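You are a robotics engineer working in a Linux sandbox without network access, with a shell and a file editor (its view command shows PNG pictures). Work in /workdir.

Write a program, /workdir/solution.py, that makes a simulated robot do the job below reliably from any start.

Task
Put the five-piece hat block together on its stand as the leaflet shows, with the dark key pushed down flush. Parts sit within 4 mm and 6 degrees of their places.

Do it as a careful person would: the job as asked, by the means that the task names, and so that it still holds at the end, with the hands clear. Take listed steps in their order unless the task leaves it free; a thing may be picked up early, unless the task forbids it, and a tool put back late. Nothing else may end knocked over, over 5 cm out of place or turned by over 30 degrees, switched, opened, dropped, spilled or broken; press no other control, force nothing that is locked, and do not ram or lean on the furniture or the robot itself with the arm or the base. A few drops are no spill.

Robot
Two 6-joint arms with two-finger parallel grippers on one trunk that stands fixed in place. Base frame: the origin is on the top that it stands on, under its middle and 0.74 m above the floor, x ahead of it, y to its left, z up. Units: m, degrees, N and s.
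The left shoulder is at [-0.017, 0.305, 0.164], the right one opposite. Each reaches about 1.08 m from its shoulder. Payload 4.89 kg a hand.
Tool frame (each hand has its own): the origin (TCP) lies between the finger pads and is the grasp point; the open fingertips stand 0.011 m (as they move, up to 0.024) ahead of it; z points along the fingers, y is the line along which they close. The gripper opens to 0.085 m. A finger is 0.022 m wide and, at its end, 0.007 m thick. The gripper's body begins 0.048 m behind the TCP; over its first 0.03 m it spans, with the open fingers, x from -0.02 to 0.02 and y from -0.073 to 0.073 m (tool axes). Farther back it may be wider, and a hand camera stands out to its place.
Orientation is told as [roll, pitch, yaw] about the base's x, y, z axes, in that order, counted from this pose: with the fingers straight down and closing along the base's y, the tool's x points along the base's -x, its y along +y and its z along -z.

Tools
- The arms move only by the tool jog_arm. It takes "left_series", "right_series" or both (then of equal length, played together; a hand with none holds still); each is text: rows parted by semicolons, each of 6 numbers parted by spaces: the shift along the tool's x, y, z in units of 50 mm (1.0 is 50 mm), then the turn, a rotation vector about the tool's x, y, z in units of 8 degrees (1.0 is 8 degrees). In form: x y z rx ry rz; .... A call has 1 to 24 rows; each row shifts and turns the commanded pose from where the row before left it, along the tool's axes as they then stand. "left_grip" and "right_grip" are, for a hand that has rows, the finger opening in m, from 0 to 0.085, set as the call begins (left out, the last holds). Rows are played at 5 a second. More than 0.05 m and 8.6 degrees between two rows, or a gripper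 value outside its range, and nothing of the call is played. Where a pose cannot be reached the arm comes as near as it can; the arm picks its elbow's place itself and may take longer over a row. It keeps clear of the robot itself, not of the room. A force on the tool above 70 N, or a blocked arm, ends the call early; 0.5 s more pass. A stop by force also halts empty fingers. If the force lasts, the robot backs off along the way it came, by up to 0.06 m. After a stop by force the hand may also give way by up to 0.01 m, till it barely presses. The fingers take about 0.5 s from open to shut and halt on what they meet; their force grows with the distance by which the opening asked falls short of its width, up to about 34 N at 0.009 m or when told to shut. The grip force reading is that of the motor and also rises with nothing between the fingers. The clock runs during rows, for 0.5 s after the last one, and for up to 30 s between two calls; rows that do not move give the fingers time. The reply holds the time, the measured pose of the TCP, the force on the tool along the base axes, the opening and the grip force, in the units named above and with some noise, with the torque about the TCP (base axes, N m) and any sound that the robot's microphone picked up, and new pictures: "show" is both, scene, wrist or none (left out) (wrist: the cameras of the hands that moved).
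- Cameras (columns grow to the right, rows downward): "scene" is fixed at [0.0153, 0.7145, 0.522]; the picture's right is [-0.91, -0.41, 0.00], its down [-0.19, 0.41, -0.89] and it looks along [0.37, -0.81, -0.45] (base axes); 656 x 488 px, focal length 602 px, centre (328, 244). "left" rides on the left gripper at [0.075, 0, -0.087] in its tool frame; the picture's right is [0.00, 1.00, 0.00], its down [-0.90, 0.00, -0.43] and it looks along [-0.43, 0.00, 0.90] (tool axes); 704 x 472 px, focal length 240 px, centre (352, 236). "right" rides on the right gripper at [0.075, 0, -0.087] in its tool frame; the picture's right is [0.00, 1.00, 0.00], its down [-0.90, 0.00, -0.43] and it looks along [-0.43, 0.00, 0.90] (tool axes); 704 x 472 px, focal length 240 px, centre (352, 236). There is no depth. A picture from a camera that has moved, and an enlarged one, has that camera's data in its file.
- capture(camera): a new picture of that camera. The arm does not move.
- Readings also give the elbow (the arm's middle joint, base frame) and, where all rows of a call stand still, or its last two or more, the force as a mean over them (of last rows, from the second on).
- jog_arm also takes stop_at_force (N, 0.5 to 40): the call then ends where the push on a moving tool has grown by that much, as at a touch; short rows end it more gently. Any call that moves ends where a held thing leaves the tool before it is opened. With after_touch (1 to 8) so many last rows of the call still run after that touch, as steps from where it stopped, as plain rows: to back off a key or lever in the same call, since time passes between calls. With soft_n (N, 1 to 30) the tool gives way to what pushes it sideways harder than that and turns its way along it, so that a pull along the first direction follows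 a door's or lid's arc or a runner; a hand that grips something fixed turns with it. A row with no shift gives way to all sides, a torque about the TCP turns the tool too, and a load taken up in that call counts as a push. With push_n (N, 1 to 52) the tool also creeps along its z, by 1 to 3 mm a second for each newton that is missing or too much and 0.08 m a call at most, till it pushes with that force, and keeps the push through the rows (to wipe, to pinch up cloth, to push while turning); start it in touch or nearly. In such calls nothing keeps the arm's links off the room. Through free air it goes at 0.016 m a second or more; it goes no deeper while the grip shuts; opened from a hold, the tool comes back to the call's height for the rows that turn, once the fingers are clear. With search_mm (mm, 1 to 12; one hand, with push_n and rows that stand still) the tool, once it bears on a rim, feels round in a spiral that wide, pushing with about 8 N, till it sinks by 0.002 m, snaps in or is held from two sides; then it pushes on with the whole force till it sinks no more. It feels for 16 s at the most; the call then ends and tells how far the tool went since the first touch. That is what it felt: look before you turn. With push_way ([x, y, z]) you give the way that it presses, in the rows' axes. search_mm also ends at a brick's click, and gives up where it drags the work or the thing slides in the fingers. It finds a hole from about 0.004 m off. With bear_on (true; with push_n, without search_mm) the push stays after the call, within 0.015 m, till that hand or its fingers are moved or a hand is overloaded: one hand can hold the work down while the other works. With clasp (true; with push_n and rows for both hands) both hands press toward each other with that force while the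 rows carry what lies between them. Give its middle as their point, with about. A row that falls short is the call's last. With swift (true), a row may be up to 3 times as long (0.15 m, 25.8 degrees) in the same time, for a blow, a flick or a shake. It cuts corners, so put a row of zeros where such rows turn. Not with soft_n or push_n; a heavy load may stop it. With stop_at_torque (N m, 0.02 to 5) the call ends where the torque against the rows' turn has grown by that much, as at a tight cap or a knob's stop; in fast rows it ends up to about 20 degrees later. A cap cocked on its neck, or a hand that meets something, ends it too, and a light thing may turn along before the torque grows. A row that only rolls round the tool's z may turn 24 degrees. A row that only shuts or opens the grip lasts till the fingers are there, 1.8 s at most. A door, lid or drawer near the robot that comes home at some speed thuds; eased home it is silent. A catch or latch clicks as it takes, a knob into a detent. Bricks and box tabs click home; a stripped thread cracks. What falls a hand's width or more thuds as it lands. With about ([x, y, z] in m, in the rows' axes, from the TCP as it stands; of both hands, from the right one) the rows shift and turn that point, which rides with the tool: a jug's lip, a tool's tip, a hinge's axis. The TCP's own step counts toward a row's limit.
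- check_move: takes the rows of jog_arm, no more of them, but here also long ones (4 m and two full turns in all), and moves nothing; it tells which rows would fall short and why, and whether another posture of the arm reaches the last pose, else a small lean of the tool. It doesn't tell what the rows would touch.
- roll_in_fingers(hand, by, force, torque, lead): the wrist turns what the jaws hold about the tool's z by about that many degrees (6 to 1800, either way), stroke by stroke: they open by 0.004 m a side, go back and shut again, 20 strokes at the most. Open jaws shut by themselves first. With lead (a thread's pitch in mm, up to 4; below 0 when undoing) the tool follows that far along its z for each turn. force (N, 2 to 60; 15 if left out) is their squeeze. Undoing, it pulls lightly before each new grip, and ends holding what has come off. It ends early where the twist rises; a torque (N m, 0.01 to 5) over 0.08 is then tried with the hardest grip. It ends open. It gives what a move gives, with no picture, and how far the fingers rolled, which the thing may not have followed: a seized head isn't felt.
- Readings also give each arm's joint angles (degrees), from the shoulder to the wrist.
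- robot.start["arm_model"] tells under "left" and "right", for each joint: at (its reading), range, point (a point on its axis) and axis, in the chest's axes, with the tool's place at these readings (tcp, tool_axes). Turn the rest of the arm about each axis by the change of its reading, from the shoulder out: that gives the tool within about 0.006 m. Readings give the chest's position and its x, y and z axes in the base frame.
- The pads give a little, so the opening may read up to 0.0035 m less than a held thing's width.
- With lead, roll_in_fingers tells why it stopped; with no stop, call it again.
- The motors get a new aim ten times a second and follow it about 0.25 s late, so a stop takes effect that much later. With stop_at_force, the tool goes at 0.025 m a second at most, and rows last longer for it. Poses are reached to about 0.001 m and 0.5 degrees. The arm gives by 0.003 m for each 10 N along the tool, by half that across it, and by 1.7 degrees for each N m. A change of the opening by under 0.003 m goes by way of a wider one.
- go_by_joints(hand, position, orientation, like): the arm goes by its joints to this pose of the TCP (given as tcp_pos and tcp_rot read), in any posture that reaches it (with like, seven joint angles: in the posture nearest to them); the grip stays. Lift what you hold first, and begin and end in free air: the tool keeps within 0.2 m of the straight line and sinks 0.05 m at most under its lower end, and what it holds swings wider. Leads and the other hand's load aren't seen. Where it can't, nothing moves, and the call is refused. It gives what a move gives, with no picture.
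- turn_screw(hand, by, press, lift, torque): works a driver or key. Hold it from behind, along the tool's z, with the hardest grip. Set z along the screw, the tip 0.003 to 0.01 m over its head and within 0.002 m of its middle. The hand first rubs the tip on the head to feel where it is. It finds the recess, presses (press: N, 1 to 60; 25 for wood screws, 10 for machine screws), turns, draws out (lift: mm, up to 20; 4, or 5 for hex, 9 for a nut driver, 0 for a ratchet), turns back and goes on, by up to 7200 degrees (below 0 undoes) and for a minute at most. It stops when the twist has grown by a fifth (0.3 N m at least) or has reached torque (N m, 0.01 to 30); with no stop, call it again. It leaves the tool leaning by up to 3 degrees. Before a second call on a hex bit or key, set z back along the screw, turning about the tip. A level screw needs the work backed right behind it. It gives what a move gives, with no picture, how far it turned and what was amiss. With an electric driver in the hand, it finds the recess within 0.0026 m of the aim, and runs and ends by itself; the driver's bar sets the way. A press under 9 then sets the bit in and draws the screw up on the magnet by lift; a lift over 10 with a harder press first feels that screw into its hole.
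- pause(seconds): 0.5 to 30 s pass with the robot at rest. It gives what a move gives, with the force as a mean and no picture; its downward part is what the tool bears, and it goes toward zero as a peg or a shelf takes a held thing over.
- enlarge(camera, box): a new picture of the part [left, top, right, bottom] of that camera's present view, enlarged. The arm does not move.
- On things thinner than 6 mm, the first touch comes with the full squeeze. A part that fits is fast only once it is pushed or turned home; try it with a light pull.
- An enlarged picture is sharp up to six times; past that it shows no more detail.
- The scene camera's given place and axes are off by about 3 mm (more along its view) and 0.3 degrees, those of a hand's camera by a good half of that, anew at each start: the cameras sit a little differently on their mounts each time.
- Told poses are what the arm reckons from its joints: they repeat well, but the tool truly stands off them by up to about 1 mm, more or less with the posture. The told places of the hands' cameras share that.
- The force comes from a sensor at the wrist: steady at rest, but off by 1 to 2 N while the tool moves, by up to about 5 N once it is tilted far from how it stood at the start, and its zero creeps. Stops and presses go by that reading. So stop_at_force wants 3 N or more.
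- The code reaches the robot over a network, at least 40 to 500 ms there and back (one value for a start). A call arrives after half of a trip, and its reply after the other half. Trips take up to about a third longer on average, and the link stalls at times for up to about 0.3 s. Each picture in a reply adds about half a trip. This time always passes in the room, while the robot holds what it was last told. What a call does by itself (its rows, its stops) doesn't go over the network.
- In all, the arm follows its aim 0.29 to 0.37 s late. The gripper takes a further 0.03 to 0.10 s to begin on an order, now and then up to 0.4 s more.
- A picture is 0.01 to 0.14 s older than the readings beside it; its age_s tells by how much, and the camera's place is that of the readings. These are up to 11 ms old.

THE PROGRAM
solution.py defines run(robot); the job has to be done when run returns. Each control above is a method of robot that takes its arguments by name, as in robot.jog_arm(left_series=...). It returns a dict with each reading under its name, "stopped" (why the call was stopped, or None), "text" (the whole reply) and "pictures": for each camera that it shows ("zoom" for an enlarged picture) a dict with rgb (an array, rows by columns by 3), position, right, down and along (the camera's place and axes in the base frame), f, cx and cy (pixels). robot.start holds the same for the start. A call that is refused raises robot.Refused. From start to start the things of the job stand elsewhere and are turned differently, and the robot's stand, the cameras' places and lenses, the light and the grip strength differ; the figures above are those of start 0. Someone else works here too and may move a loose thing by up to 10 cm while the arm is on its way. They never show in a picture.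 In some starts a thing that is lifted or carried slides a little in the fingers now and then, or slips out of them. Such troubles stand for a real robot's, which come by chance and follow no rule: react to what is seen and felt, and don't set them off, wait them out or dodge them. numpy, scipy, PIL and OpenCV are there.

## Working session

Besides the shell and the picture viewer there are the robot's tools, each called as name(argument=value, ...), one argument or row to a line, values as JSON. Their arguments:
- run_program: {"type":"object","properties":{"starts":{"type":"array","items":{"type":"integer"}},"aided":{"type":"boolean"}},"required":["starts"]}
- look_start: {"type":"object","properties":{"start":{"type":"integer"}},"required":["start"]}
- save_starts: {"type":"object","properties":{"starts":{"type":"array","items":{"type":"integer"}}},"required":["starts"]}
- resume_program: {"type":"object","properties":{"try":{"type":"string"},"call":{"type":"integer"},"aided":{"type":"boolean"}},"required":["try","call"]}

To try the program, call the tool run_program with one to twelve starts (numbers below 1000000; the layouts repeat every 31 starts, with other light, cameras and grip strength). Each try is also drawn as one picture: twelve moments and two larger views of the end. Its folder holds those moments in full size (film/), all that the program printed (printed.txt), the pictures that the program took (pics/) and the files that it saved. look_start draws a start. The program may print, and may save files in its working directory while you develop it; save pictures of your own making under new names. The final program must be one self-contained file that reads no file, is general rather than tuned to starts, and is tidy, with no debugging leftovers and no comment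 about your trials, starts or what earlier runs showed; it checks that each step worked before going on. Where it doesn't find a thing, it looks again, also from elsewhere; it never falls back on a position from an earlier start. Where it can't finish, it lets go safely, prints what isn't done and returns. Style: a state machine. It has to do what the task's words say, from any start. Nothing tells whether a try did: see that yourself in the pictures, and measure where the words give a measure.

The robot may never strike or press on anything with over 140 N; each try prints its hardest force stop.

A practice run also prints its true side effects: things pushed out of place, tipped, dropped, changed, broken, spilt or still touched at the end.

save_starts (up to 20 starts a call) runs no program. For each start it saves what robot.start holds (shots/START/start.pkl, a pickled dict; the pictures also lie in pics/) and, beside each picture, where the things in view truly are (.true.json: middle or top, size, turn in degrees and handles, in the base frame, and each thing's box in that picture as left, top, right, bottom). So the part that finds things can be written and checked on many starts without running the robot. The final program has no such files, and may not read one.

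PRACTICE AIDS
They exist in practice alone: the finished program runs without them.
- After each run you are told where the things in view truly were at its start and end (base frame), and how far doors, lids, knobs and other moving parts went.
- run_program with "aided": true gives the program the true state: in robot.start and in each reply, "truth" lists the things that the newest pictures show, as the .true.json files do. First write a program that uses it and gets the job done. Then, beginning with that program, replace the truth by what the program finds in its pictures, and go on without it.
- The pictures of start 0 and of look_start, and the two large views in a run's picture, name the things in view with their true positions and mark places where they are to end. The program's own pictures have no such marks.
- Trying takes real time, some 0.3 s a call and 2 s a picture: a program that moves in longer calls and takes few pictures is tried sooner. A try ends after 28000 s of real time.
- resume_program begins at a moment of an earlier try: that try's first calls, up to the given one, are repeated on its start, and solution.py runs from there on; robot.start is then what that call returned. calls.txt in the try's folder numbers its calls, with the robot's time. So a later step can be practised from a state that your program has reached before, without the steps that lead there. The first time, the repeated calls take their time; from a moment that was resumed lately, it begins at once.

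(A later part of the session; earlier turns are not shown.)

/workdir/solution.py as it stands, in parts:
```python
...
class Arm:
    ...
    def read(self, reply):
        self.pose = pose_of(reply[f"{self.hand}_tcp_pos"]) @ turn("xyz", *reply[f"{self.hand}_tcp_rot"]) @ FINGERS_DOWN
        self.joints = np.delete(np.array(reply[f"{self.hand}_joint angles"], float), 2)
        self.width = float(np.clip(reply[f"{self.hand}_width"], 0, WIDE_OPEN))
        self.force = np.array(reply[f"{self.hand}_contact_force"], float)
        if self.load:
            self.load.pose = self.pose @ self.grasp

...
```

```bash
cd /workdir && cat src/h_job.py
```

```text
# ---------------------------------------------------------------------------------------------
# The job
# ---------------------------------------------------------------------------------------------

CLOSE_REACHES = (4, 3, 2, 1.5, 1, 0.7, 0.5)
CONFIRMED = 0.3         # the share of a thing's edges that a picture must show where they should be
SURE = 0.42
MOST_SETBACKS, MOST_TRANSFERS = 20, 40


class Job:
    """The state machine. Each state is a method that returns the next state, or None at the end."""

    def __init__(self, robot):
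        self.robot, self.cell = robot, Cell(robot)
        self.parts = [Part(shape) for shape in (PEG, COLLAR, SHORT, SHORT, LONG, LONG, KEY)]
        peg, collar, *pieces, key = self.parts
        self.leaflet, self.stand = Part(LEAFLET), Part(STAND)
        self.cell.things = [self.leaflet, self.stand, *pieces[2:], Part(PIECE_BOARD), Part(COLLAR_BOARD), collar, *pieces[:2], key, peg]
        self.transfer = None
        self.setbacks = self.transfers = 0

    def run(self):
        state = self.find
        while state:
            try:
                state = state()
            except (Setback, self.robot.Refused) as why:
                print(f"Setback: {why}")
                self.setbacks += 1
                state = None if state == self.finish else self.recover if self.setbacks < MOST_SETBACKS else self.finish
        left = [part.shape.name for part in self.parts if part.seat is None]
        print(f"Not done, still to be put in place: {', '.join(left)}." if left else "The hat block is together.")

    # -- Looking ------------------------------------------------------------------------------

    @property
    def known(self):
        return [thing for thing in self.cell.things if thing.pose is not None]

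    @property
    def seated(self):
        return [part for part in self.parts if part.seat is not None]

    def look(self, arms, spots, distance, earlier, keep_base=False, around=None):
        """A new view of the spots by whichever arm gets the best one, as a list of one or none."""
        offers = [(*self.cell.viewpoint(arm, spots, distance, earlier, keep_base), arm) for arm in arms]
        route, _, arm = max(offers, key=lambda offer: offer[1])
        if route is None:
            return []
        arm.travel(route)
        arm.rest(1)
        return [self.cell.picture(arm, around)]

    def look_closely(self, arm, part, count):
        views, corners = [], apply(part.pose, part.shape.skin)
        around = np.vstack([corners + 0.012 * way for way in (*np.eye(3), *-np.eye(3))])
        for _ in range(count):
            views += self.look([arm], corners[::len(corners) // 12 + 1], 0.14 + 1.2 * part.shape.radius, views, around=around)
        return views

    def measure(self, freedom, views, **options):
        """Fit things to the views; what is on the stand goes along with it."""
        quality = fit(freedom, views, self.known, **options)
        for part in self.seated:
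            if part in freedom:
                part.seat = inverse(self.stand.pose) @ part.pose
            part.pose = self.stand.pose @ part.seat
        return quality

    def lose(self, thing):
        print(f"The {thing.shape.name} is not where it was.")
        thing.lose()
        for part in self.seated if thing is self.stand else ():
            part.pose = None

    def confirm(self, views):
        """Give up the places of the things that should show in the views and do not. True if all do."""
        gone = []
        for thing in self.known:
            trial = Part(thing.shape, thing.pose)
            share, length = fit({trial: (KNOWN,)}, views, [other for other in self.known if other is not thing], CLOSE_REACHES)[trial]
            if length > 4 * thing.shape.radius and share < CONFIRMED and not (thing.shape is PEG and thing.seat is not None):
                gone.append(thing)
        for thing in gone:
            if thing.pose is not None:
                self.lose(thing)
        return not gone

    def rise(self, arm, height):
        """Lift the hand straight up till all of it is above the height."""
        hand = carried_balls(arm.pose, hand_balls(arm.width))[0]
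        lift = height - (hand[:, 2] - hand[:, 3]).min()
        if lift > 0.005:
            arm.line(shift(z=lift) @ arm.pose, step=0.035)

    def review(self):
        """Look over the things again from above."""
        views, spots = [], np.array([thing.centre for thing in self.known if thing in (self.stand, *self.parts)])
        self.cell.ceiling = 0.14
        for arm in self.cell.arms:
            self.rise(arm, self.cell.ceiling + 0.05)
        for _ in range(4 if len(spots) else 0):
            views += self.look(self.cell.arms, spots, 0.3, views, keep_base=True)
        self.confirm(views)
        return self.find

    def find(self):
        """Look from more and more sides until every thing that has no known place is found."""
        cell, views = self.cell, []
        table = np.mgrid[0:0.66:0.05, -0.5:0.51:0.05, 0.04:0.05].reshape(3, -1).T
        table = table[np.hypot(table[:, 0] - SHOULDER[0], np.abs(table[:, 1]) + SHOULDER[1]) > 0.12]
        for attempt in range(5):
            missing = [thing for thing in cell.things if thing.pose is None and thing.seat is None]
            if not missing or (attempt > 1 and all(thing.shape in (PIECE_BOARD, COLLAR_BOARD) for thing in missing)):
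                break
            cell.ceiling = 0.28 if self.leaflet.pose is None else 0.14
            for arm in cell.arms:
                self.rise(arm, cell.ceiling + 0.05)
            spots = table
            if attempt < 2 and all(thing.last_seen is not None for thing in missing):
                spots = table[cdist(table[:, :2], [thing.last_seen[:2, 3] for thing in missing]).min(1) < 0.2 + 0.1 * attempt]
            keep_base = attempt < 3 and any(thing.shape.height > 0.1 for thing in missing)
            for _ in range(4 if views or spots is not table else 9):
                views += self.look(cell.arms, spots, 0.42 if spots is table and not attempt else 0.33, views, keep_base)
            for thing in missing:
                pose, merit = Search(views, self.known).best(thing.shape, spots.min(0) - 0.05, spots.max(0) + 0.05)
                if thing in self.parts and 0.1 < merit < SURE:
                    pose, merit = self.follow_hint(Part(thing.shape, pose), keep_base)
                thing.pose = pose if merit > CONFIRMED + 0.03 else None
                if thing is self.stand and thing.pose is not None and self.seated:
                    thing.pose = min((thing.pose @ twin for twin in STAND.twins), key=lambda pose: gap(pose, thing.last_seen)[1])
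                    self.measure({thing: (FLAT,)}, views)
        missing = [thing.shape.name for thing in (self.leaflet, self.stand, *self.parts) if thing.pose is None]
        if missing:
            raise Setback(f"not found: {', '.join(missing)}")
        cell.ceiling = 0.0
        return self.choose

    def follow_hint(self, hint, keep_base):
        """Search again, in enlarged pictures, where a part may be."""
        views, reach = [], hint.shape.radius + 0.03
        for _ in range(3):
            views += self.look(self.cell.arms, hint.centre[None], 0.25, views, keep_base, hint.centre + reach * sphere_directions(20))
        return Search(views, self.known).best(hint.shape, hint.centre - reach, hint.centre + reach) if views else (None, 0)

    # -- One part after the other -------------------------------------------------------------

    def seats_for(self, part):
        """The free seats for the part, as (pose, pose on the stand)."""
        if part.shape is PEG:
            seats = [shift(z=HOLE_FLOOR) @ turn("z", heading) for heading in range(0, 360, 30)]
        elif part.shape in (COLLAR, KEY):
            seats = [shift(z=RIM if part.shape is COLLAR else PLATEAU)]
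        else:
            taken = [other.seat for other in self.seated if other.shape is part.shape and other is not part]
            seats = [shift(z=PLATEAU) @ side for side in (np.eye(4), HALF_TURN) if all(gap(side, seat)[1] > 90 for seat in taken)]
        return [(self.stand.pose @ seat, seat) for seat in seats]

    def misfit(self, part):
        """How far the part is from the nearest of its seats, in mm and degrees."""
        poses = [part.pose @ twin for twin in part.shape.twins]
        distance, angle = min((gap(pose, goal, part.shape.centre) for pose in poses for goal, _ in self.seats_for(part)),
                              key=lambda both: both[0] + both[1] * MM)
        return distance / MM, min(map(tilt_of, poses)) if part.shape is PEG else angle

    def in_place(self, part):
        distance, angle = self.misfit(part)
        return distance < 3 and angle < 4.5

    def arms_for(self, part):
        return self.cell.arms if part.centre[1] > 0.03 else self.cell.arms[::-1]

    def plan(self, part, goals, useful=lambda option: True):
        """A transfer by the nearer arm, else by the other one, while the idle arm waits in a berth."""
        cell = self.cell
        for base, arm in itertools.product((OWN_SIDE, TURNED_BACK), self.arms_for(part)):
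            idle = cell.other(arm)
            berth = cell.berth(idle, base)
            with arm.supposed_at(cell.berth(arm, arm.joints[0])), idle.supposed_at(berth):
                transfer = plan_transfer(cell, arm, part, goals, useful)
            if transfer:
                transfer.berth = berth
                return transfer
        return None

    def advance(self, part, depth=2):
        """The part's next transfer: to its seat, else to a spot from which it gets there in fewer steps."""
        def leads_on(steps):
            def useful(option):
                with supposing({part: option.goal}):
                    return self.advance(part, steps) is not None
            return useful

        transfer = self.plan(part, self.seats_for(part))
        if transfer is None and depth > 0:
            transfer = self.plan(part, free_spots(self.cell, part, np.eye(4)), leads_on(0))
        if transfer is None and depth > 1 and tilt_of(part.pose) > 45:
            transfer = self.plan(part, free_spots(self.cell, part, levelled(part.pose[:3, :3])), leads_on(part.shape is not PEG))
        return transfer

    def make_room(self, part):
        """A transfer that takes away something that keeps the part from its seat, or None."""
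        later = self.parts[self.parts.index(part):]
        others = [other for other in self.parts if other is not part and (other.seat is None or other in later)]
        in_the_way = sorted(others, key=lambda other: -np.linalg.norm(other.centre - part.centre))

        def gets_on(poses):
            with supposing(dict.fromkeys(in_the_way) | poses):
                return self.advance(part) is not None

        if not gets_on({}):
            return None
        for other in list(in_the_way):
            if gets_on({other: other.pose}):
                in_the_way.remove(other)
        for other in in_the_way[::-1]:
            for attitude in (np.eye(4), levelled(other.pose[:3, :3]))[:1 + (tilt_of(other.pose) > 45)]:
                transfer = self.plan(other, free_spots(self.cell, other, attitude), lambda option: gets_on({option.part: option.goal}))
                if transfer:
                    return transfer
        return None

    def choose(self):
        """Plan the next transfer for the leaflet's next part, and look closely at what is to be taken."""
        loose = [part for part in self.parts if part.seat is None]
        if not loose or self.transfers >= MOST_TRANSFERS:
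            return self.finish
        due = [part for part in loose if part.shape is loose[0].shape]
        ways = itertools.chain((self.advance(part, depth) for depth in (0, 2) for part in due), map(self.make_room, due))
        self.transfer = next(filter(None, ways), None)
        if self.transfer is None:
            print(f"There is no way to take the {due[0].shape.name}.")
            return self.finish
        return self.prepare

    def prepare(self):
        """Measure the part from close by, and plan its transfer again."""
        arm, part, goal, seat = self.transfer.arm, self.transfer.part, self.transfer.goal, self.transfer.seat
        self.transfers += 1
        self.cell.park(self.cell.other(arm), self.transfer.berth)
        if not self.inspect(arm, part):
            return self.find
        if seat is not None and self.in_place(part):
            part.seat = inverse(self.stand.pose) @ part.pose
            return self.choose
        self.transfer = plan_transfer(self.cell, arm, part, [(goal, None)] if seat is None else self.seats_for(part))
        return self.take if self.transfer else self.choose

    def inspect(self, arm, part):
        """Measure a loose part from close by. False if it or another thing is no longer in its place."""
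        views = self.look_closely(arm, part, 2 if tilt_of(part.pose) < 20 else 3)
        if not views:
            return True
        share, _ = self.measure({part: (FREE,)}, views)[part]
        if share < CONFIRMED + 0.03:
            self.lose(part)
            return False
        return self.confirm([self.cell.picture(arm)])

    def take(self):
        """Go to the part, see that it is still there, grip it and lift it."""
        cell, transfer = self.cell, self.transfer
        arm, part = transfer.arm, transfer.part
        arm.rest(3, grip=transfer.opening)
        cell.go(arm, transfer.hover)
        arm.rest(1)
        before = Part(part.shape, part.pose)
        view = cell.picture(arm, apply(part.pose, part.shape.corners))
        share, _ = self.measure({part: (KNOWN,)}, [view], reaches=CLOSE_REACHES)[part]
        if share < CONFIRMED or not part.like(before, 0.006, 8):
            self.lose(part)
            return self.find
        pick = transfer.pick
        stopped = arm.line(pick, step=0.006, stop_at_force=6)
        if stopped and gap(arm.pose, pick)[0] > 0.005:
            raise Setback(f"the fingers met something on the way to the {part.shape.name}")
        arm.settle(arm.pose @ shift(z=-0.002) if stopped else pick)
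        arm.rest(1, grip=transfer.thickness + 0.004)
        arm.rest(3, grip=0)
        if not -0.005 < arm.width - transfer.thickness < 0.004:
            raise Setback(f"the fingers did not get the {part.shape.name}")
        part.pose, part.seat = part.pose @ transfer.twin, None
        transfer.origin = part.pose
        arm.load, arm.grasp = part, inverse(arm.pose) @ pick @ transfer.grasp
        if arm.line(pose_of(transfer.lifted[:3, 3], arm.pose[:3, :3]), step=0.012):
            raise Setback(f"the {part.shape.name} did not come up")
        return self.carry

    def holds(self):
        return self.transfer.arm.width > self.transfer.thickness - 0.007

    def must_hold(self):
        if not self.holds():
            raise Setback(f"the {self.transfer.part.shape.name} slipped out")

    def carry(self):
        """Bring the part above its goal, or above another one if it now sits wrongly for that."""
        cell, transfer = self.cell, self.transfer
        arm, part = transfer.arm, transfer.part
        self.must_hold()
        goals = [(transfer.goal, transfer.seat), *(self.seats_for(part) if transfer.seat is not None else ())]
        for transfer.goal, transfer.seat in goals + free_spots(cell, part, levelled(part.pose[:3, :3])):
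            if can_put(cell, transfer, arm.grasp):
                cell.go(arm, transfer.entry(arm.grasp)[0])
                return self.put
        raise Setback(f"there is no place for the {part.shape.name}")

    def aim(self):
        """See, in one picture, how the part sits in the fingers and where its goal is."""
        transfer = self.transfer
        arm, part = transfer.arm, transfer.part
        arm.rest(1)
        self.must_hold()
        around = apply(part.pose, part.shape.corners)
        if transfer.seat is not None:
            around = np.vstack([around, apply(self.stand.pose, STAND.corners)])
        view = self.cell.picture(arm, around)
        part.pose = slid_pose(part, arm.pose, view, self.known)
        freedom = {part: (IN_FINGERS, arm.pose)} | ({} if transfer.seat is None else {self.stand: (FLAT,)})
        quality = self.measure(freedom, [view], reaches=(6, 5, *CLOSE_REACHES, 0.5))
        arm.grasp = inverse(arm.pose) @ part.pose
        for thing, (share, length) in quality.items():
            if share < CONFIRMED and length > thing.shape.radius:
                raise Setback(f"the {thing.shape.name} is not seen where it should be")
        if transfer.seat is not None:
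            transfer.goal = self.stand.pose @ transfer.seat

    def put(self):
        """Aim the part and lower it by touch, till it is seen to rest in its place."""
        transfer = self.transfer
        arm, part = transfer.arm, transfer.part
        self.aim()
        for _ in range(4):
            if not can_put(self.cell, transfer, arm.grasp):
                return self.carry
            if arm.line(transfer.entry(arm.grasp)[1], step=0.006, stop_at_force=6):
                raise Setback(f"the {part.shape.name} met something above its place")
            self.aim()
            for pose in transfer.entry(arm.grasp)[1:]:
                if arm.line(pose, step=0.004, stop_at_force=8):
                    break
                arm.settle(pose)
            else:
                left = LET_GO_ABOVE.get(part.shape, 0) if transfer.seat is not None else 0
                touched = arm.line(shift(z=transfer.goal[2, 3] + (left or -0.008) - part.pose[2, 3]) @ arm.pose,
                                   step=0.002, stop_at_force=6, soft_n=4)
                if part.shape is not KEY or transfer.seat is None:
                    self.aim()
                twist = twist_between(transfer.goal, part.pose, part.shape.centre)
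                if transfer.seat is None and (touched or twist[2] < 0):
                    return self.release
                if twist[2] < left + 0.003 and np.linalg.norm(twist[:2]) < 0.0025 and np.degrees(np.linalg.norm(twist[3:5])) < 4:
                    return self.release
            self.must_hold()
            arm.line(shift(z=transfer.entry(arm.grasp)[1][2, 3] - arm.pose[2, 3]) @ arm.pose, step=0.008)
            self.aim()
        raise Setback(f"the {part.shape.name} would not go in")

    def let_go(self, arm):
        """Open the fingers a little and draw the hand back."""
        arm.rest(3, grip=arm.width + 0.012)
        arm.load = arm.grasp = None
        away = self.cell.backed_off(arm, arm.pose, -arm.pose[:3, 2], (0.07, 0.1, 0.14))
        arm.line(arm.pose @ shift(z=-0.07) if away is None else away, step=0.015)

    def release(self):
        transfer = self.transfer
        arm, part = transfer.arm, transfer.part
        self.let_go(arm)
        part.pose = shift(z=transfer.goal[2, 3] - part.pose[2, 3]) @ part.pose
        if transfer.seat is None:
            return self.choose
        part.seat = inverse(self.stand.pose) @ part.pose
        return self.press if part.shape is KEY else self.check

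    def press(self):
        """Push the key down with the shut fingers, and feel whether it is flush."""
        arm, key = self.transfer.arm, self.transfer.part
        arm.rest(3, grip=0)
        flush = self.transfer.goal[2, 3] + KEY.height + fingertip(0)
        above = pose_of((*self.transfer.goal[:2, 3], flush + 0.05)) @ turn("z", heading_of(arm.pose) + 180) @ FINGERS_DOWN
        arm.line(above)
        arm.line(shift(z=-0.054) @ above, step=0.004, stop_at_force=8)
        for force in (25, 45):
            arm.rest(10, push_n=force)
            proud = arm.pose[2, 3] - flush
            if proud < 0.0015:
                break
        arm.line(shift(z=0.015) @ above)
        key.seat = shift(z=max(proud, 0)) @ key.seat
        key.pose = self.stand.pose @ key.seat
        return self.check

    def check(self):
        """Measure what is on the stand. A part that is out of place counts as loose again."""
        arm = self.transfer.arm
        arm.rest(3, grip=WIDE_OPEN)
        views = self.look_closely(arm, self.stand, 2)
        freedom = {self.stand: (FLAT,)} | {part: (SEATED,) for part in self.seated}
        quality = self.measure(freedom, views, reaches=(*CLOSE_REACHES, 0.5))
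        for thing, (share, length) in quality.items():
            if share < CONFIRMED and length > 3 * thing.shape.radius:
                self.lose(thing)
                return self.review
        for part in self.seated:
            if not self.in_place(part):
                print(f"The {part.shape.name} is not quite in its place.")
                part.seat = None
        return self.choose if self.confirm([self.cell.picture(arm)]) else self.find

    def recover(self):
        """Back off. A part that is still held goes to a free spot; then the table is looked over."""
        transfer = self.transfer
        if transfer is None:
            return self.review
        arm, part = transfer.arm, transfer.part
        arm.rest(2)
        if arm.load and self.holds():
            lifted = self.cell.backed_off(arm, arm.pose, UP, (0.02, 0.045, 0.08, 0.13), slack=0.02)
            arm.line(shift(z=0.1) @ arm.pose if lifted is None else lifted, step=0.012)
            transfer.goal, transfer.seat = transfer.origin, None
            return self.carry
        if arm.load:
            self.lose(part)
        if not self.cell.is_free(arm, arm.joints) or arm.load:
            self.let_go(arm)
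        arm.rest(3, grip=WIDE_OPEN)
        return self.review

    def finish(self):
        """Put down what is still held and take the hands away."""
        for arm in self.cell.arms:
            if arm.load:
                arm.line(shift(z=-arm.load.lowest - 0.005) @ arm.pose, step=0.004, stop_at_force=6)
                self.let_go(arm)
            self.cell.park(arm)
        return None


def run(robot):
    Job(robot).run()
```

```bash
cd /workdir && cat t2.py fake.py why.py dev/log.py build.py lg.sh ed.py; ls dev runs shots
```

```text
# runs the whole state machine offline: true poses, kinematic robot, seeing stubbed out
import sys,time,os
os.environ['OMP_NUM_THREADS']='1'; os.environ['OPENBLAS_NUM_THREADS']='1'
from ds import *
import fake,lib
FIX=json.load(open('/workdir/fix.json'))
def scene(s):
    T=truth_parts(s)
    for name,c,e in FIX.get(str(s),[]):
        m=[p for p in T if p.shape.name==name]; p=min(m,key=lambda p:np.linalg.norm(p.centre*1000-c)) if m else None
        if p is None or np.linalg.norm(p.centre*1000-c)>30: p=Part(SHAPES[name]); T.append(p)
        else: c=p.centre*1000
        R=turn('xyz',*e); p.pose=pose_of(np.array(c)/1000-apply(R,p.shape.centre))@R
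    for p in T:
        if p.shape in (SHORT,LONG,KEY,PEG) and p.lowest<0: p.pose=shift(z=-p.lowest)@p.pose
    return T
class V:
    def __init__(s,arm): s.eye=(arm.pose@CAMERA)[:3,3]
    def shows(s,p): return np.ones(len(p),bool)
def stub(m):
    m.fit=lambda freedom,*a,**k:{p:(0.8,1.0) for p in freedom}
    m.Cell.picture=lambda self,arm,around=None:V(arm)
    m.slid_pose=lambda part,*a:part.pose
stub(lib)
def trial(s,T=None):
    robot=fake.Fake(s); job=Job(robot); cell=job.cell; T=T or scene(s); robot.job=job; out=[]
    for th in cell.things:
        m=[p for p in T if p.shape is th.shape]
        if m: th.pose=m[0].pose; T.remove(m[0])
    if job.leaflet.pose is None: job.leaflet.pose=shift(0.6,0.06)
    job.parts=[p for p in job.parts if p.pose is not None]; cell.things=[p for p in cell.things if p.pose is not None]
    for arm in cell.arms: job.rise(arm,0.33)
    take=job.take
    def t():
        tr=job.transfer; out.append('%s:%s%s%.0f'%(tr.part.shape.name[:3],tr.arm.hand[0],'' if tr.seat is not None else '*' if tilt_of(tr.goal)<5 else '~',tr.cost)); return take()
    job.take=t; lib.print=lambda *a:out.append('['+' '.join(map(str,a))[:60]+']') if 'together' not in a[0] else None
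    t0=time.time(); job.run(); print(s,' '.join(out),'%.0fs %d calls'%(time.time()-t0,robot.calls),flush=True); return job
if __name__=='__main__':
    for s in map(int,sys.argv[1:]) if sys.argv[1:] else range(31): trial(s)
"""kinematic stand-in for the robot, for checking plans offline"""
import pickle,json,numpy as np,lib
from lib import *
class Refused(Exception): pass
class Fake:
    Refused=Refused
    def __init__(s,n):
        s.start=pickle.load(open(f'/workdir/shots/{n}/start.pkl','rb')); s.r=dict(s.start); s.calls=0
        s.T={h:pose_of(s.r[h+'_tcp_pos'])@turn('xyz',*s.r[h+'_tcp_rot'])@FINGERS_DOWN for h in HANDS}
    def jog_arm(s,**k):
        s.calls+=1
        s.r['stopped']=None
        for h in HANDS:
            if h+'_series' in k:
                rows=[np.array(r.split(),float) for r in k[h+'_series'].split(';')]; assert 1<=len(rows)<=24
                for r in rows:
                    assert np.linalg.norm(r[:3])<=1 and np.linalg.norm(r[3:])*8<=8.6,r
                    s.T[h]=s.T[h]@pose_of(r[:3]*.05,Rotation.from_rotvec(r[3:]*8,degrees=True).as_matrix())
                tr=s.job.transfer
                if 'soft_n' in k and tr.arm.load:
                    deep=tr.goal[2,3]-(s.T[h]@tr.arm.grasp)[2,3]
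                    if deep>0: s.T[h]=shift(z=deep)@s.T[h]; s.r['stopped']='touch'
                s.r[h+'_tcp_pos']=s.T[h][:3,3]; s.r[h+'_tcp_rot']=Rotation.from_matrix((s.T[h]@inverse(FINGERS_DOWN))[:3,:3]).as_euler('xyz',degrees=True)
                s.r[h+'_joint angles']=np.insert(Kinematics(h).joints(s.T[h])[0],2,0)
                if h+'_grip' in k:
                    w=k[h+'_grip']; tr=s.job.transfer
                    s.r[h+'_width']=tr.thickness if w==0 and tr and tr.part.seat is None else w
        return dict(s.r)
    def capture(s,camera):
        p=dict(s.start['pictures'][camera]); C=s.T[camera]@CAMERA
        p['right'],p['down'],p['along'],p['position']=C[:3].T
        return {'pictures':{camera:p}}
    def enlarge(s,camera,box):
        return {'pictures':{'zoom':s.capture(camera)['pictures'][camera]}}
# why planning fails: counts the lines at which is_free says no
import sys,collections,linecache
from t2 import *
def explain(job,arm,part,goals,slack=0.003):
    cell=job.cell; opts=transfers(arm,part,goals); C=collections.Counter(); seen=set(); last=[None]
    def tr(frame,event,arg):
        if frame.f_code.co_name!='is_free': return None
        def loc(frame,event,arg):
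            if event=='return' and not arg:
                n=frame.f_lineno; t=linecache.getline(lib.__file__,n-1).strip()[:48] if 'False' in linecache.getline(lib.__file__,n) else 'self'
                f=frame.f_back; chain=[]
                while f.f_code.co_name not in('can_take','can_put'): chain.append(f.f_code.co_name); f=f.f_back
                th=frame.f_locals.get('thing'); last[0]=(f.f_code.co_name[4:],chain[-1] if chain else '',t,th.shape.name if th and ('thing' in t or 'nearest' in t) else '')
            return loc
        return loc
    for o in opts:
        if id(o.grasp) in seen: continue
        seen.add(id(o.grasp)); last[0]='hand/part'; sys.settrace(tr)
        ok=can_take(cell,o,slack) and any(can_put(cell,p,p.grasp) for p in opts if p.grasp is o.grasp); sys.settrace(None)
        C['OK' if ok else last[0]]+=1
    print('  ',arm.hand,part.shape.name,len(opts),'options'); [print('      ',n,k) for k,n in C.most_common(6)]
def top(job,f):
    im=np.full((500,680,3),255,np.uint8); px=lambda X:np.int32(np.c_[340-X[:,1]*560,430-X[:,0]*560])
    for th in sorted(job.known,key=lambda t:t.centre[2]):
        c={'key':(40,40,120),'peg':(0,200,220)}.get(th.shape.name,(90,160,220) if 'piece'==th.shape.name[-5:] else (200,200,200))
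        h=cv2.convexHull(px(apply(th.pose,th.shape.corners))); cv2.fillConvexPoly(im,h,c) if th.shape is not COLLAR else 0; cv2.polylines(im,[h],True,(0,0,0),1)
    for b in np.vstack([MAST[:24],*(np.vstack([a.model.body(a.joints,True)[0][0],a.model.body(a.joints,True)[1][0][:1]]) for a in job.cell.arms)]):
        cv2.circle(im,tuple(px(b[None])[0].tolist()),int(b[3]*560),(200,80,0),1)
    cv2.imwrite(f,im)
if __name__=='__main__':
  fs=[]
  for s in map(int,sys.argv[1:]):
    job=trial(s); loose=[p for p in job.parts if p.seat is None]; top(job,f'v/top{s}.png'); fs.append(f'v/top{s}.png')
    for p in [p for p in loose if p.shape is loose[0].shape]:
        for arm,base in itertools.product(job.cell.arms,(-30,80)):
          with arm.supposed_at(job.cell.berth(arm,arm.joints[0])),job.cell.other(arm).supposed_at(job.cell.berth(job.cell.other(arm),base)):
            explain(job,arm,p,job.seats_for(p)+free_spots(job.cell,p,np.eye(4))+(free_spots(job.cell,p,levelled(p.pose[:3,:3])) if tilt_of(p.pose)>45 else []))
  os.system('python3 mont.py 3 0.7 '+' '.join(fs))
# ---- dev logging
import pickle,time,functools
LOG=[]; FITS=[]; T0=time.time()
def _wrap(owner,name,after,before=None):
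    f=getattr(owner,name) if not isinstance(owner,dict) else owner[name]
    @functools.wraps(f)
    def g(*a,**k):
        b=before(*a,**k) if before else None
        r=f(*a,**k); after(r,b,*a,**k); return r
    owner.__setitem__(name,g) if isinstance(owner,dict) else setattr(owner,name,g)
def _v(r,b,self,picture,balls): self.index=len(LOG); LOG.append((dict(picture),balls))
_wrap(View,'__init__',_v)
def P(T):
    e=Rotation.from_matrix(T[:3,:3]).as_euler('xyz',degrees=True)
    return '(%.1f %.1f %.1f|%.1f %.1f %.1f)'%(*(T[:3,3]*1000),*e)
OUT=open('log.txt','w')
def say(*a): print(*a,file=OUT,flush=True)
QUIET=[0]
def _fb(freedom,views,others=(),*a,**k): return [p.pose for p in freedom],[(o.shape.name,o.pose) for o in others if o not in freedom]
def _f(r,b,freedom,views,others=(),*a,**k):
    if QUIET[0]==2: CONF.extend('%s%.2f/%.1f'%(p.shape.name[:3],r[p][0],r[p][1]/p.shape.radius) for p in r if r[p][1]>2*p.shape.radius)
    if QUIET[0]: return
    FITS.append(dict(views=[v.index for v in views],parts=[(p.shape.name,s,p.pose,freedom[p]) for p,s in zip(freedom,b[0])],others=b[1],k=k))
    say('  fit#%d'%(len(FITS)-1),[v.index for v in views])
    for p,s in zip(freedom,b[0]):
        d=twist_between(s,p.pose,p.shape.centre)
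        say('     %-6s q%.2f/%.2f'%(p.shape.name[:6],*r[p]),P(p.pose),'c',(p.centre*1000).round(1),'d',(d[:3]*1000).round(1),np.degrees(d[3:]).round(1))
_wrap(globals(),'fit',_f,_fb)
def _sb(*a,**k): QUIET[0]=1; return time.process_time()
def _s(r,b,self,shape,*a):
    QUIET[0]=0; say('  search',shape.name,len(self.views),None if r[0] is None else '%s %s m%.2f'%(P(r[0]),(apply(r[0],shape.centre)*1000).round(),r[1]),'%.1fs'%(time.process_time()-b))
_wrap(Search,'best',_s,_sb)
def _sl(r,b,part,tool,view,others):
    QUIET[0]=0; d=twist_between(inverse(tool)@part.pose,inverse(tool)@r,apply(inverse(part.pose),tool[:3,3]))
    if np.abs(d[:3]).max()>0.002 or np.abs(d[3:]).max()>0.03: say('  SLID',(d[:3]*1000).round(1),np.degrees(d[3:]).round(1),'%.1fs'%(time.process_time()-b))
_wrap(globals(),'slid_pose',_sl,_sb)
_fit=fit
def _cb(self,views): QUIET[0]=2; CONF.clear(); FITS.append(dict(views=[v.index for v in views],parts=[],others=[(o.shape.name,o.pose) for o in self.known],k={}))
def _c(r,b,*a): QUIET[0]=0; say('  confirm#%d'%(len(FITS)-1),r,' '.join(CONF))
CONF=[]
_wrap(Job,'confirm',_c,_cb)
_print=print
def print(*a,**k):
    _print(*a,**k)
    if not k: say('!!',*a)
def _p(r,b,self,poses,grip=None,**o):
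    if r or o or grip is not None: say('    play',self.hand,len(poses),o,'' if grip is None else 'grip %.3f'%grip,'->',r,'tcp',(self.pose[:3,3]*1000).round(1),'miss',((self.pose[:3,3]-poses[-1][:3,3])*1000).round(1),'F',self.force,'w',self.width)
_wrap(Arm,'play',_p)
def _pl(r,b,cell,arm,part,goals,*a): say('  plan',arm.hand,part.shape.name,len(goals),None if r is None else ('seat' if r.seat is not None else 'spot',P(r.pick),P(r.goal),'cost %.1f'%r.cost,r.opening),'%.1fs'%(time.process_time()-b))
_wrap(globals(),'plan_transfer',_pl,lambda *a:time.process_time())
def _rd(r,b,self,reply):
    if reply.get('sound'): say('    sound',reply['sound'])
_wrap(Arm,'read',_rd)
for _n in [n for n in 'review find prepare choose take carry put release press check recover finish tip_up'.split() if hasattr(Job,n)]:
    _wrap(Job,_n,lambda *a,**k:None,lambda self,_n=_n:say('== %s  real %.0fs cpu %.0fs'%(_n,time.time()-T0,time.process_time())))
_run=run
def run(robot):
    try: _run(robot)
    except Exception:
        import traceback; say(traceback.format_exc()); _print('CRASH',traceback.format_exc()[-150:])
    finally:
        for p,b in LOG: p['rgb']=cv2.imencode('.png',p['rgb'])[1]
        pickle.dump((LOG,FITS),open('views.pkl','wb'))
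import sys,glob
# build.py [dev files...] -> solution.py ; lib.py always holds the plain concatenation
src=''.join(open(f).read() for f in sorted(glob.glob('/workdir/src/*.py')))
open('/workdir/lib.py','w').write(src)
if sys.argv[1:]!=['lib']:
    open('/workdir/solution.py','w').write(src+''.join('\n\n'+open(f).read() for f in sys.argv[1:]))
#!/bin/bash
sed -e 's/stopped in row \([0-9]*\) ([a-z]* hand): the force on the tool changed by as much as was asked; the commanded pose now lies on the row.s line, as far along as the tool got/TOUCH@\1/' -e "s/'stop_at_force'/saf/" -e 's/ c \[[^]]*\]//' -e 's/  */ /g' runs/$1/log.txt
def sub(f,a,b):
    f=f if '/' in f else '/workdir/src/'+f
    s=open(f).read(); assert s.count(a)==1,(f,s.count(a),a); open(f,'w').write(s.replace(a,b))
def between(f,a,b,new):
    """replace from the start of a up to the start of b (b None: the end)"""
    f=f if '/' in f else '/workdir/src/'+f
    s=open(f).read(); assert s.count(a)==1,(f,s.count(a),a); i=s.index(a); j=len(s) if b is None else s.index(b,i+1)
    open(f,'w').write(s[:i]+new+s[j:])
dev:
kin0.py
log.py
survey.py
x0.py

runs:
003_start6
004_start7
005_start27
006_start27
007_start6
008_start14
008_start20
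008_start4
008_start6
009_start19
009_start25
010_start0
010_start12
010_start14
010_start15
010_start2
010_start20
010_start22
010_start27
010_start4
010_start7
010_start8
010_start9

shots:
0
1
10
11
12
13
14
15
16
17
18
19
2
20
21
22
23
24
25
26
27
28
29
3
30
4
5
6
7
8
9
```

```bash
cd /workdir && python3 build.py dev/log.py && python3 -c "import ast;ast.parse(open('solution.py').read())" && cat fix.json
```

```text
{"19": [["leaflet", [579.0, 59.0, 133.0], [-0.0, -0.0, -0.1]], ["stand", [316.0, 61.0, 15.0], [-0.0, 0.0, -3.8]], ["long piece", [371.0, -140.0, 65.0], [-0.0, 0.3, 1.6]], ["long piece", [330.0, -369.0, 63.0], [0.1, 0.3, -13.2]], ["piece board", [342.0, -236.0, 4.0], [-0.0, 0.0, 1.5]], ["collar board", [337.0, 336.0, 4.0], [0.0, 0.0, -6.2]], ["collar", [337.0, 335.0, 19.0], [0.9, 0.3, -5.9]], ["short piece", [247.0, -244.0, 64.0], [0.4, -0.8, -166.8]], ["short piece", [122.0, -158.0, 55.0], [-0.1, 0.1, -22.7]], ["key", [219.0, -154.0, 60.0], [0.1, -0.2, 171.6]], ["peg", [337.0, 333.0, 32.0], [-0.5, 0.5, 12.0]]], "25": [["leaflet", [530.0, 9.0, 133.0], [-0.0, -0.0, 0.0]], ["stand", [296.0, 3.0, 15.0], [-0.0, 0.0, -7.0]], ["long piece", [330.0, -191.0, 67.0], [0.4, 0.5, -0.0]], ["long piece", [360.0, -467.0, 62.0], [-1.2, -3.7, 109.1]], ["piece board", [299.0, -286.0, 4.0], [-0.0, 0.0, -0.1]], ["collar board", [300.0, 285.0, 4.0], [-0.0, 0.0, -0.0]], ["collar", [300.0, 283.0, 21.0], [0.6, 0.3, 0.1]], ["short piece", [192.0, -194.0, 65.0], [0.1, -0.7, -131.1]], ["short piece", [229.0, -285.0, 68.0], [0.0, 0.0, 99.5]], ["key", [300.0, -285.0, 63.0], [-0.2, 0.2, 0.1]], ["peg", [301.0, 282.0, 33.0], [0.5, -0.1, -8.2]]], "0": [["leaflet", [531.0, -21.0, 133.0], [0.0, -0.0, 0.3]], ["stand", [287.0, -42.0, 15.0], [0.0, 0.0, -0.7]], ["long piece", [321.0, -248.0, 67.0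], [0.4, 0.1, -6.7]], ["long piece", [211.0, -467.0, 64.0], [0.5, -0.2, 119.9]], ["piece board", [280.0, -341.0, 4.0], [0.0, 0.0, -6.7]], ["collar board", [300.0, 235.0, 4.0], [0.0, 0.0, 0.0]], ["collar", [299.0, 236.0, 23.0], [0.9, -0.4, -1.1]], ["short piece", [383.0, -401.0, 65.0], [0.3, -0.2, 121.1]], ["short piece", [177.0, -258.0, 67.0], [-0.0, -0.4, 123.9]], ["key", [280.0, -339.0, 62.0], [0.0, -0.1, -6.9]], ["peg", [314.0, 99.0, 29.0], [0.5, -1.0, 16.8]]], "12": [["leaflet", [589.0, 39.0, 133.0], [0.0, -0.0, 0.3]], ["stand", [329.0, 50.0, 15.0], [-0.0, -0.0, -0.7]], ["long piece", [343.0, -394.0, 64.0], [2.6, 3.5, -51.4]], ["piece board", [359.0, -234.0, 4.0], [0.0, -0.0, 0.4]], ["collar board", [350.0, 334.0, 4.0], [0.0, -0.0, 0.2]], ["collar", [350.0, 335.0, 25.0], [1.1, -0.2, -0.8]], ["short piece", [458.0, -231.0, 69.0], [0.7, -0.4, 142.1]], ["short piece", [144.0, -152.0, 58.0], [-0.2, 0.0, -39.6]], ["key", [173.0, -274.0, 54.0], [0.6, -0.1, 156.0]], ["peg", [318.0, 200.0, 26.0], [0.5, -0.7, 4.3]], ["long piece", [386.0, -139.0, 69.0], [0.3, -0.0, 0.2]]], "14": [["leaflet", [530.0, 103.0, 133.0], [-0.0, -0.0, -0.0]], ["stand", [303.0, 98.0, 15.0], [0.0, 0.0, -1.7]], ["long piece", [398.0, -367.0, 64.0], [-6.2, 1.7, -168.8]], ["long piece", [202.0, -75.0, 65.0], [0.8, 0.0, 170.7]], ["piece board", [299.0, -184.0, 4.0], [-0.0, -0.0, -0.1]], ["collar board", [290.0, 394.0, 4.0], [-0.0, 0.0, -1.0]], ["collar", [290.0, 395.0, 18.0], [1.6, 0.5, 0.1]], ["short piece", [511.0, -204.0, 28.0], [-89.5, 1.2, -100.6]], ["short piece", [40.0, -174.0, 56.0], [0.5, -0.2, 93.1]], ["key", [272.0, -409.0, 28.0], [89.1, 0.5, 14.3]], ["peg", [350.0, 251.0, 22.0], [-0.1, -1.2, 67.7]]], "15": [["leaflet", [579.0, 60.0, 133.0], [0.0, -0.0, 0.1]], ["stand", [337.0, 51.0, 15.0], [-0.0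, -0.0, 168.0]], ["long piece", [324.0, -160.0, 62.0], [0.3, -0.0, 5.0]], ["long piece", [337.0, -379.0, 61.0], [-0.1, 0.1, -32.8]], ["piece board", [331.0, -253.0, 4.0], [-0.0, 0.0, -2.0]], ["collar board", [350.0, 336.0, 4.0], [0.0, 0.0, 0.0]], ["collar", [349.0, 383.0, 17.0], [0.5, -0.4, -7.3]], ["short piece", [124.0, -249.0, 22.0], [90.0, -1.6, -127.5]], ["short piece", [586.0, -220.0, 53.0], [-0.1, -0.2, -8.5]], ["key", [383.0, -255.0, 59.0], [-0.2, -0.1, 25.8]], ["peg", [290.0, 214.0, 31.0], [0.4, 0.4, 30.9]]], "2": [["leaflet", [579.0, 59.0, 133.0], [0.0, -0.0, 0.2]], ["stand", [353.0, 62.0, 15.0], [-0.0, 0.0, -2.6]], ["long piece", [237.0, -146.0, 66.0], [0.1, 0.1, 0.2]], ["long piece", [335.0, -337.0, 65.0], [0.5, 0.1, -2.0]], ["piece board", [350.0, -236.0, 4.0], [-0.0, 0.0, 0.1]], ["collar board", [343.0, 334.0, 4.0], [0.0, 0.0, -0.7]], ["collar", [358.0, 395.0, 19.0], [0.9, -0.0, 0.8]], ["short piece", [373.0, -254.0, 65.0], [0.6, -0.5, -166.5]], ["short piece", [432.0, -113.0, 65.0], [0.1, -0.3, 88.3]], ["key", [96.0, 31.0, 31.0], [86.4, 87.6, 170.3]], ["peg", [361.0, 217.0, 32.0], [-0.9, 0.7, -21.8]]], "20": [["leaflet", [579.0, 59.0, 133.0], [0.0, 0.0, 0.1]], ["stand", [358.0, 61.0, 15.0], [0.0, 0.0, 1.2]], ["long piece", [302.0, -369.0, 66.0], [0.2, -0.1, -155.2]], ["long piece", [272.0, -115.0, 66.0], [0.3, 0.1, 7.9]], ["piece board", [341.0, -238.0, 4.0], [-0.0, 0.0, -1.0]], ["collar board", [325.0, 344.0, 4.0], [0.0, 0.0, -6.7]], ["collar", [325.0, 344.0, 19.0], [0.5, 0.9, -6.3]], ["short piece", [454.0, -224.0, 66.0], [-0.2, -0.4, 24.2]], ["short piece", [454.0, -347.0, 65.0], [0.2, 0.0, 84.0]], ["key", [330.0, -222.0, 61.0], [-0.1, 0.0, 66.8]], ["peg", [348.0, 196.0, 19.0], [-16.7, 63.9, -123.5]]], "22": [["leaflet", [538.0, 72.0, 133.0], [0.0, 0.0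, -0.5]], ["stand", [291.0, 69.0, 15.0], [0.0, 0.0, -3.9]], ["long piece", [330.0, -140.0, 67.0], [0.5, -0.0, -0.1]], ["long piece", [361.0, -388.0, 63.0], [-1.1, 4.8, -106.4]], ["piece board", [298.0, -234.0, 4.0], [-0.0, 0.0, -0.1]], ["collar board", [295.0, 341.0, 4.0], [0.0, 0.0, 1.3]], ["collar", [295.0, 341.0, 23.0], [1.1, -0.2, 0.6]], ["short piece", [512.0, -215.0, 57.0], [-0.4, -0.6, 173.6]], ["short piece", [61.0, -171.0, 56.0], [-0.6, 0.2, -1.2]], ["key", [185.0, -107.0, 61.0], [-0.2, 0.7, 109.1]]], "27": [["leaflet", [589.0, 78.0, 133.0], [0.0, -0.0, -1.3]], ["stand", [321.0, 60.0, 15.0], [-0.0, 0.0, 7.1]], ["long piece", [380.0, -141.0, 64.0], [0.2, 0.1, -0.1]], ["long piece", [395.0, -399.0, 61.0], [0.1, 4.0, -91.2]], ["piece board", [349.0, -241.0, 4.0], [0.0, 0.0, -0.2]], ["collar board", [350.0, 340.0, 4.0], [-0.0, 0.0, -0.0]], ["collar", [350.0, 336.0, 20.0], [0.9, 0.4, 0.7]], ["short piece", [139.0, -105.0, 21.0], [-89.4, 0.9, 55.3]], ["short piece", [370.0, -241.0, 62.0], [-0.0, 0.3, 53.7]], ["key", [148.0, -291.0, 30.0], [75.7, 88.4, -109.0]], ["peg", [350.0, 337.0, 31.0], [0.1, 0.2, 2.6]]], "4": [["leaflet", [529.0, 10.0, 133.0], [-0.0, -0.0, 0.4]], ["stand", [296.0, 8.0, 15.0], [-0.0, 0.0, -0.1]], ["long piece", [368.0, -420.0, 66.0], [0.6, -0.1, 137.7]], ["long piece", [400.0, -260.0, 66.0], [1.1, 0.3, -172.8]], ["piece board", [300.0, -287.0, 4.0], [-0.0, -0.0, 0.3]], ["collar board", [282.0, 282.0, 4.0], [0.0, 0.0, -2.7]], ["collar", [250.0, 313.0, 18.0], [0.1, 0.3, 82.9]], ["short piece", [93.0, -117.0, 55.0], [0.5, -0.7, 134.9]], ["short piece", [12.0, -221.0, 56.0], [-0.4, -1.1, -99.0]], ["key", [196.0, -326.0, 61.0], [0.2, 0.1, 157.0]], ["peg", [177.0, 167.0, 30.0], [0.8, 1.1, 63.8]]], "7": [["leaflet", [579.0, 60.0, 133.0], [-0.0, -0.0, 0.2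]], ["stand", [352.0, 53.0, 15.0], [0.0, -0.0, -1.3]], ["long piece", [380.0, -140.0, 65.0], [0.5, 0.1, 0.3]], ["long piece", [474.0, -250.0, 64.0], [0.2, 0.1, -15.1]], ["piece board", [350.0, -236.0, 4.0], [-0.0, 0.0, 0.2]], ["collar board", [349.0, 335.0, 4.0], [-0.0, 0.0, 0.3]], ["collar", [349.0, 333.0, 19.0], [0.8, -0.5, -0.7]], ["short piece", [231.0, -152.0, 64.0], [-0.5, -0.7, -3.3]], ["short piece", [340.0, -233.0, 64.0], [-0.3, -0.4, -62.2]], ["key", [232.0, -244.0, 39.0], [109.9, 89.6, 144.8]], ["peg", [342.0, 194.0, 25.0], [0.9, -1.2, 13.1]]], "8": [["leaflet", [580.0, 10.0, 133.0], [0.0, -0.0, -0.1]], ["stand", [340.0, -2.0, 15.0], [-0.0, -0.0, -0.7]], ["long piece", [328.0, -479.0, 60.0], [-5.8, 3.4, -152.2]], ["long piece", [199.0, -179.0, 64.0], [0.6, 0.3, 166.9]], ["piece board", [326.0, -305.0, 4.0], [-0.0, -0.0, -2.4]], ["collar board", [345.0, 295.0, 4.0], [0.0, 0.0, 2.9]], ["collar", [303.0, 320.0, 20.0], [0.5, -1.0, 65.0]], ["short piece", [544.0, -321.0, 23.0], [-89.4, -1.0, -97.3]], ["short piece", [154.0, -279.0, 62.0], [-3.1, 7.2, 151.5]], ["key", [286.0, -303.0, 60.0], [0.0, 0.1, 129.4]], ["peg", [407.0, 141.0, 23.0], [1.4, -0.6, -3.9]]], "9": [["leaflet", [590.0, 48.0, 133.0], [0.0, -0.0, -0.2]], ["stand", [356.0, 45.0, 15.0], [0.0, 0.0, -0.1]], ["long piece", [379.0, -139.0, 65.0], [0.4, -0.0, 0.0]], ["long piece", [325.0, -404.0, 61.0], [-2.6, 4.2, -121.4]], ["piece board", [349.0, -234.0, 4.0], [-0.0, 0.0, -0.0]], ["collar board", [344.0, 338.0, 4.0], [0.0, 0.0, -3.2]], ["collar", [344.0, 338.0, 20.0], [0.9, 0.1, -3.0]], ["short piece", [575.0, -267.0, 55.0], [-0.0, -0.1, -11.3]], ["short piece", [147.0, -86.0, 55.0], [-0.1, -0.1, -30.2]], ["key", [383.0, -247.0, 61.0], [-0.2, -0.1, -1.4]], ["peg", [303.0, 192.0, 5.0], [72.3, 84.0, 159.8]]]}
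```

run_program(
  starts=[3,27],
)

```text
start 3: the program ran to its end; ended at 597 s after 368 calls; force stops 0; side effects: none; picture: runs/011_start3/film.png
truly, at the start (base frame, m): hat block stand middle [0.208, 0.06, 0.015], turned 94.0 degrees; oval block collar middle [0.35, 0.335, 0.02], turned -90.0 degrees; brass block peg middle [0.425, 0.175, 0.024], turned 53.0 degrees; long block piece middle [0.405, -0.406, 0.061], turned 52.0 degrees; short block piece middle [0.559, -0.245, 0.055], turned 61.0 degrees; long block piece middle [0.208, -0.299, 0.063], turned 143.0 degrees; short block piece middle [0.16, -0.16, 0.055], turned 88.0 degrees; dark block key middle [0.374, -0.153, 0.063], turned 19.0 degrees; hat block leaflet middle [0.6, 0.06, 0.133], turned -90.0 degrees; block piece board middle [0.35, -0.235, 0.004], turned -90.0 degrees; collar board middle [0.35, 0.335, 0.01], turned -90.0 degrees
truly, at the end (base frame, m): hat block stand middle [0.208, 0.06, 0.015], turned 94.0 degrees; oval block collar middle [0.208, 0.061, 0.036], turned -86.0 degrees; brass block peg middle [0.207, 0.06, 0.03], turned -3.0 degrees; long block piece middle [0.205, 0.112, 0.085], turned 93.0 degrees; short block piece middle [0.272, 0.064, 0.085], turned -86.0 degrees; long block piece middle [0.276, -0.345, 0.037], turned -67.0 degrees; short block piece middle [0.145, 0.056, 0.085], turned 93.0 degrees; dark block key middle [0.374, -0.153, 0.063], turned 19.0 degrees
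Setback: the right arm was stopped on its way: stopped in row 5 (right hand): the arm was blocked; the commanded pose is now the measured one
The long piece is not where it was.
There is no way to take the long piece.
Not done, still to be put in place: long piece, key.

start 27: the program ran to its end; ended at 1481 s after 814 calls; force stops 0; side effects: none; picture: runs/011_start27/film.png
truly, at the start (base frame, m): hat block stand middle [0.319, 0.059, 0.015], turned -83.0 degrees; oval block collar middle [0.35, 0.335, 0.02], turned -90.0 degrees; brass block peg middle [0.35, 0.335, 0.032], turned -90.0 degrees; long block piece middle [0.395, -0.398, 0.061], turned -1.0 degrees; short block piece middle [0.138, -0.105, 0.022], turned 68.0 degrees; long block piece middle [0.38, -0.14, 0.063], turned 90.0 degrees; short block piece middle [0.37, -0.24, 0.063], turned -36.0 degrees; dark block key middle [0.149, -0.29, 0.032], turned -95.0 degrees; block piece board middle [0.35, -0.235, 0.004], turned -90.0 degrees; hat block leaflet middle [0.609, 0.077, 0.133], turned -91.0 degrees; collar board middle [0.35, 0.335, 0.01], turned -90.0 degrees
truly, at the end (base frame, m): hat block stand middle [0.319, 0.058, 0.015], turned -83.0 degrees; oval block collar middle [0.319, 0.059, 0.036], turned -81.0 degrees; long block piece middle [0.325, 0.007, 0.085], turned -83.0 degrees; short block piece middle [0.382, 0.067, 0.085], turned -83.0 degrees; long block piece middle [0.313, 0.11, 0.085], turned 97.0 degrees; short block piece middle [0.256, 0.05, 0.085], turned 97.0 degrees; dark block key middle [0.319, 0.058, 0.085], turned -84.0 degrees
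Setback: the peg would not go in
solution.py:1686: UserWarning: Gimbal lock detected. Setting third angle to zero since it is not possible to uniquely determine all angles.
  r=f(*a,**k); after(r,b,*a,**k); return r
The hat block is together.
```

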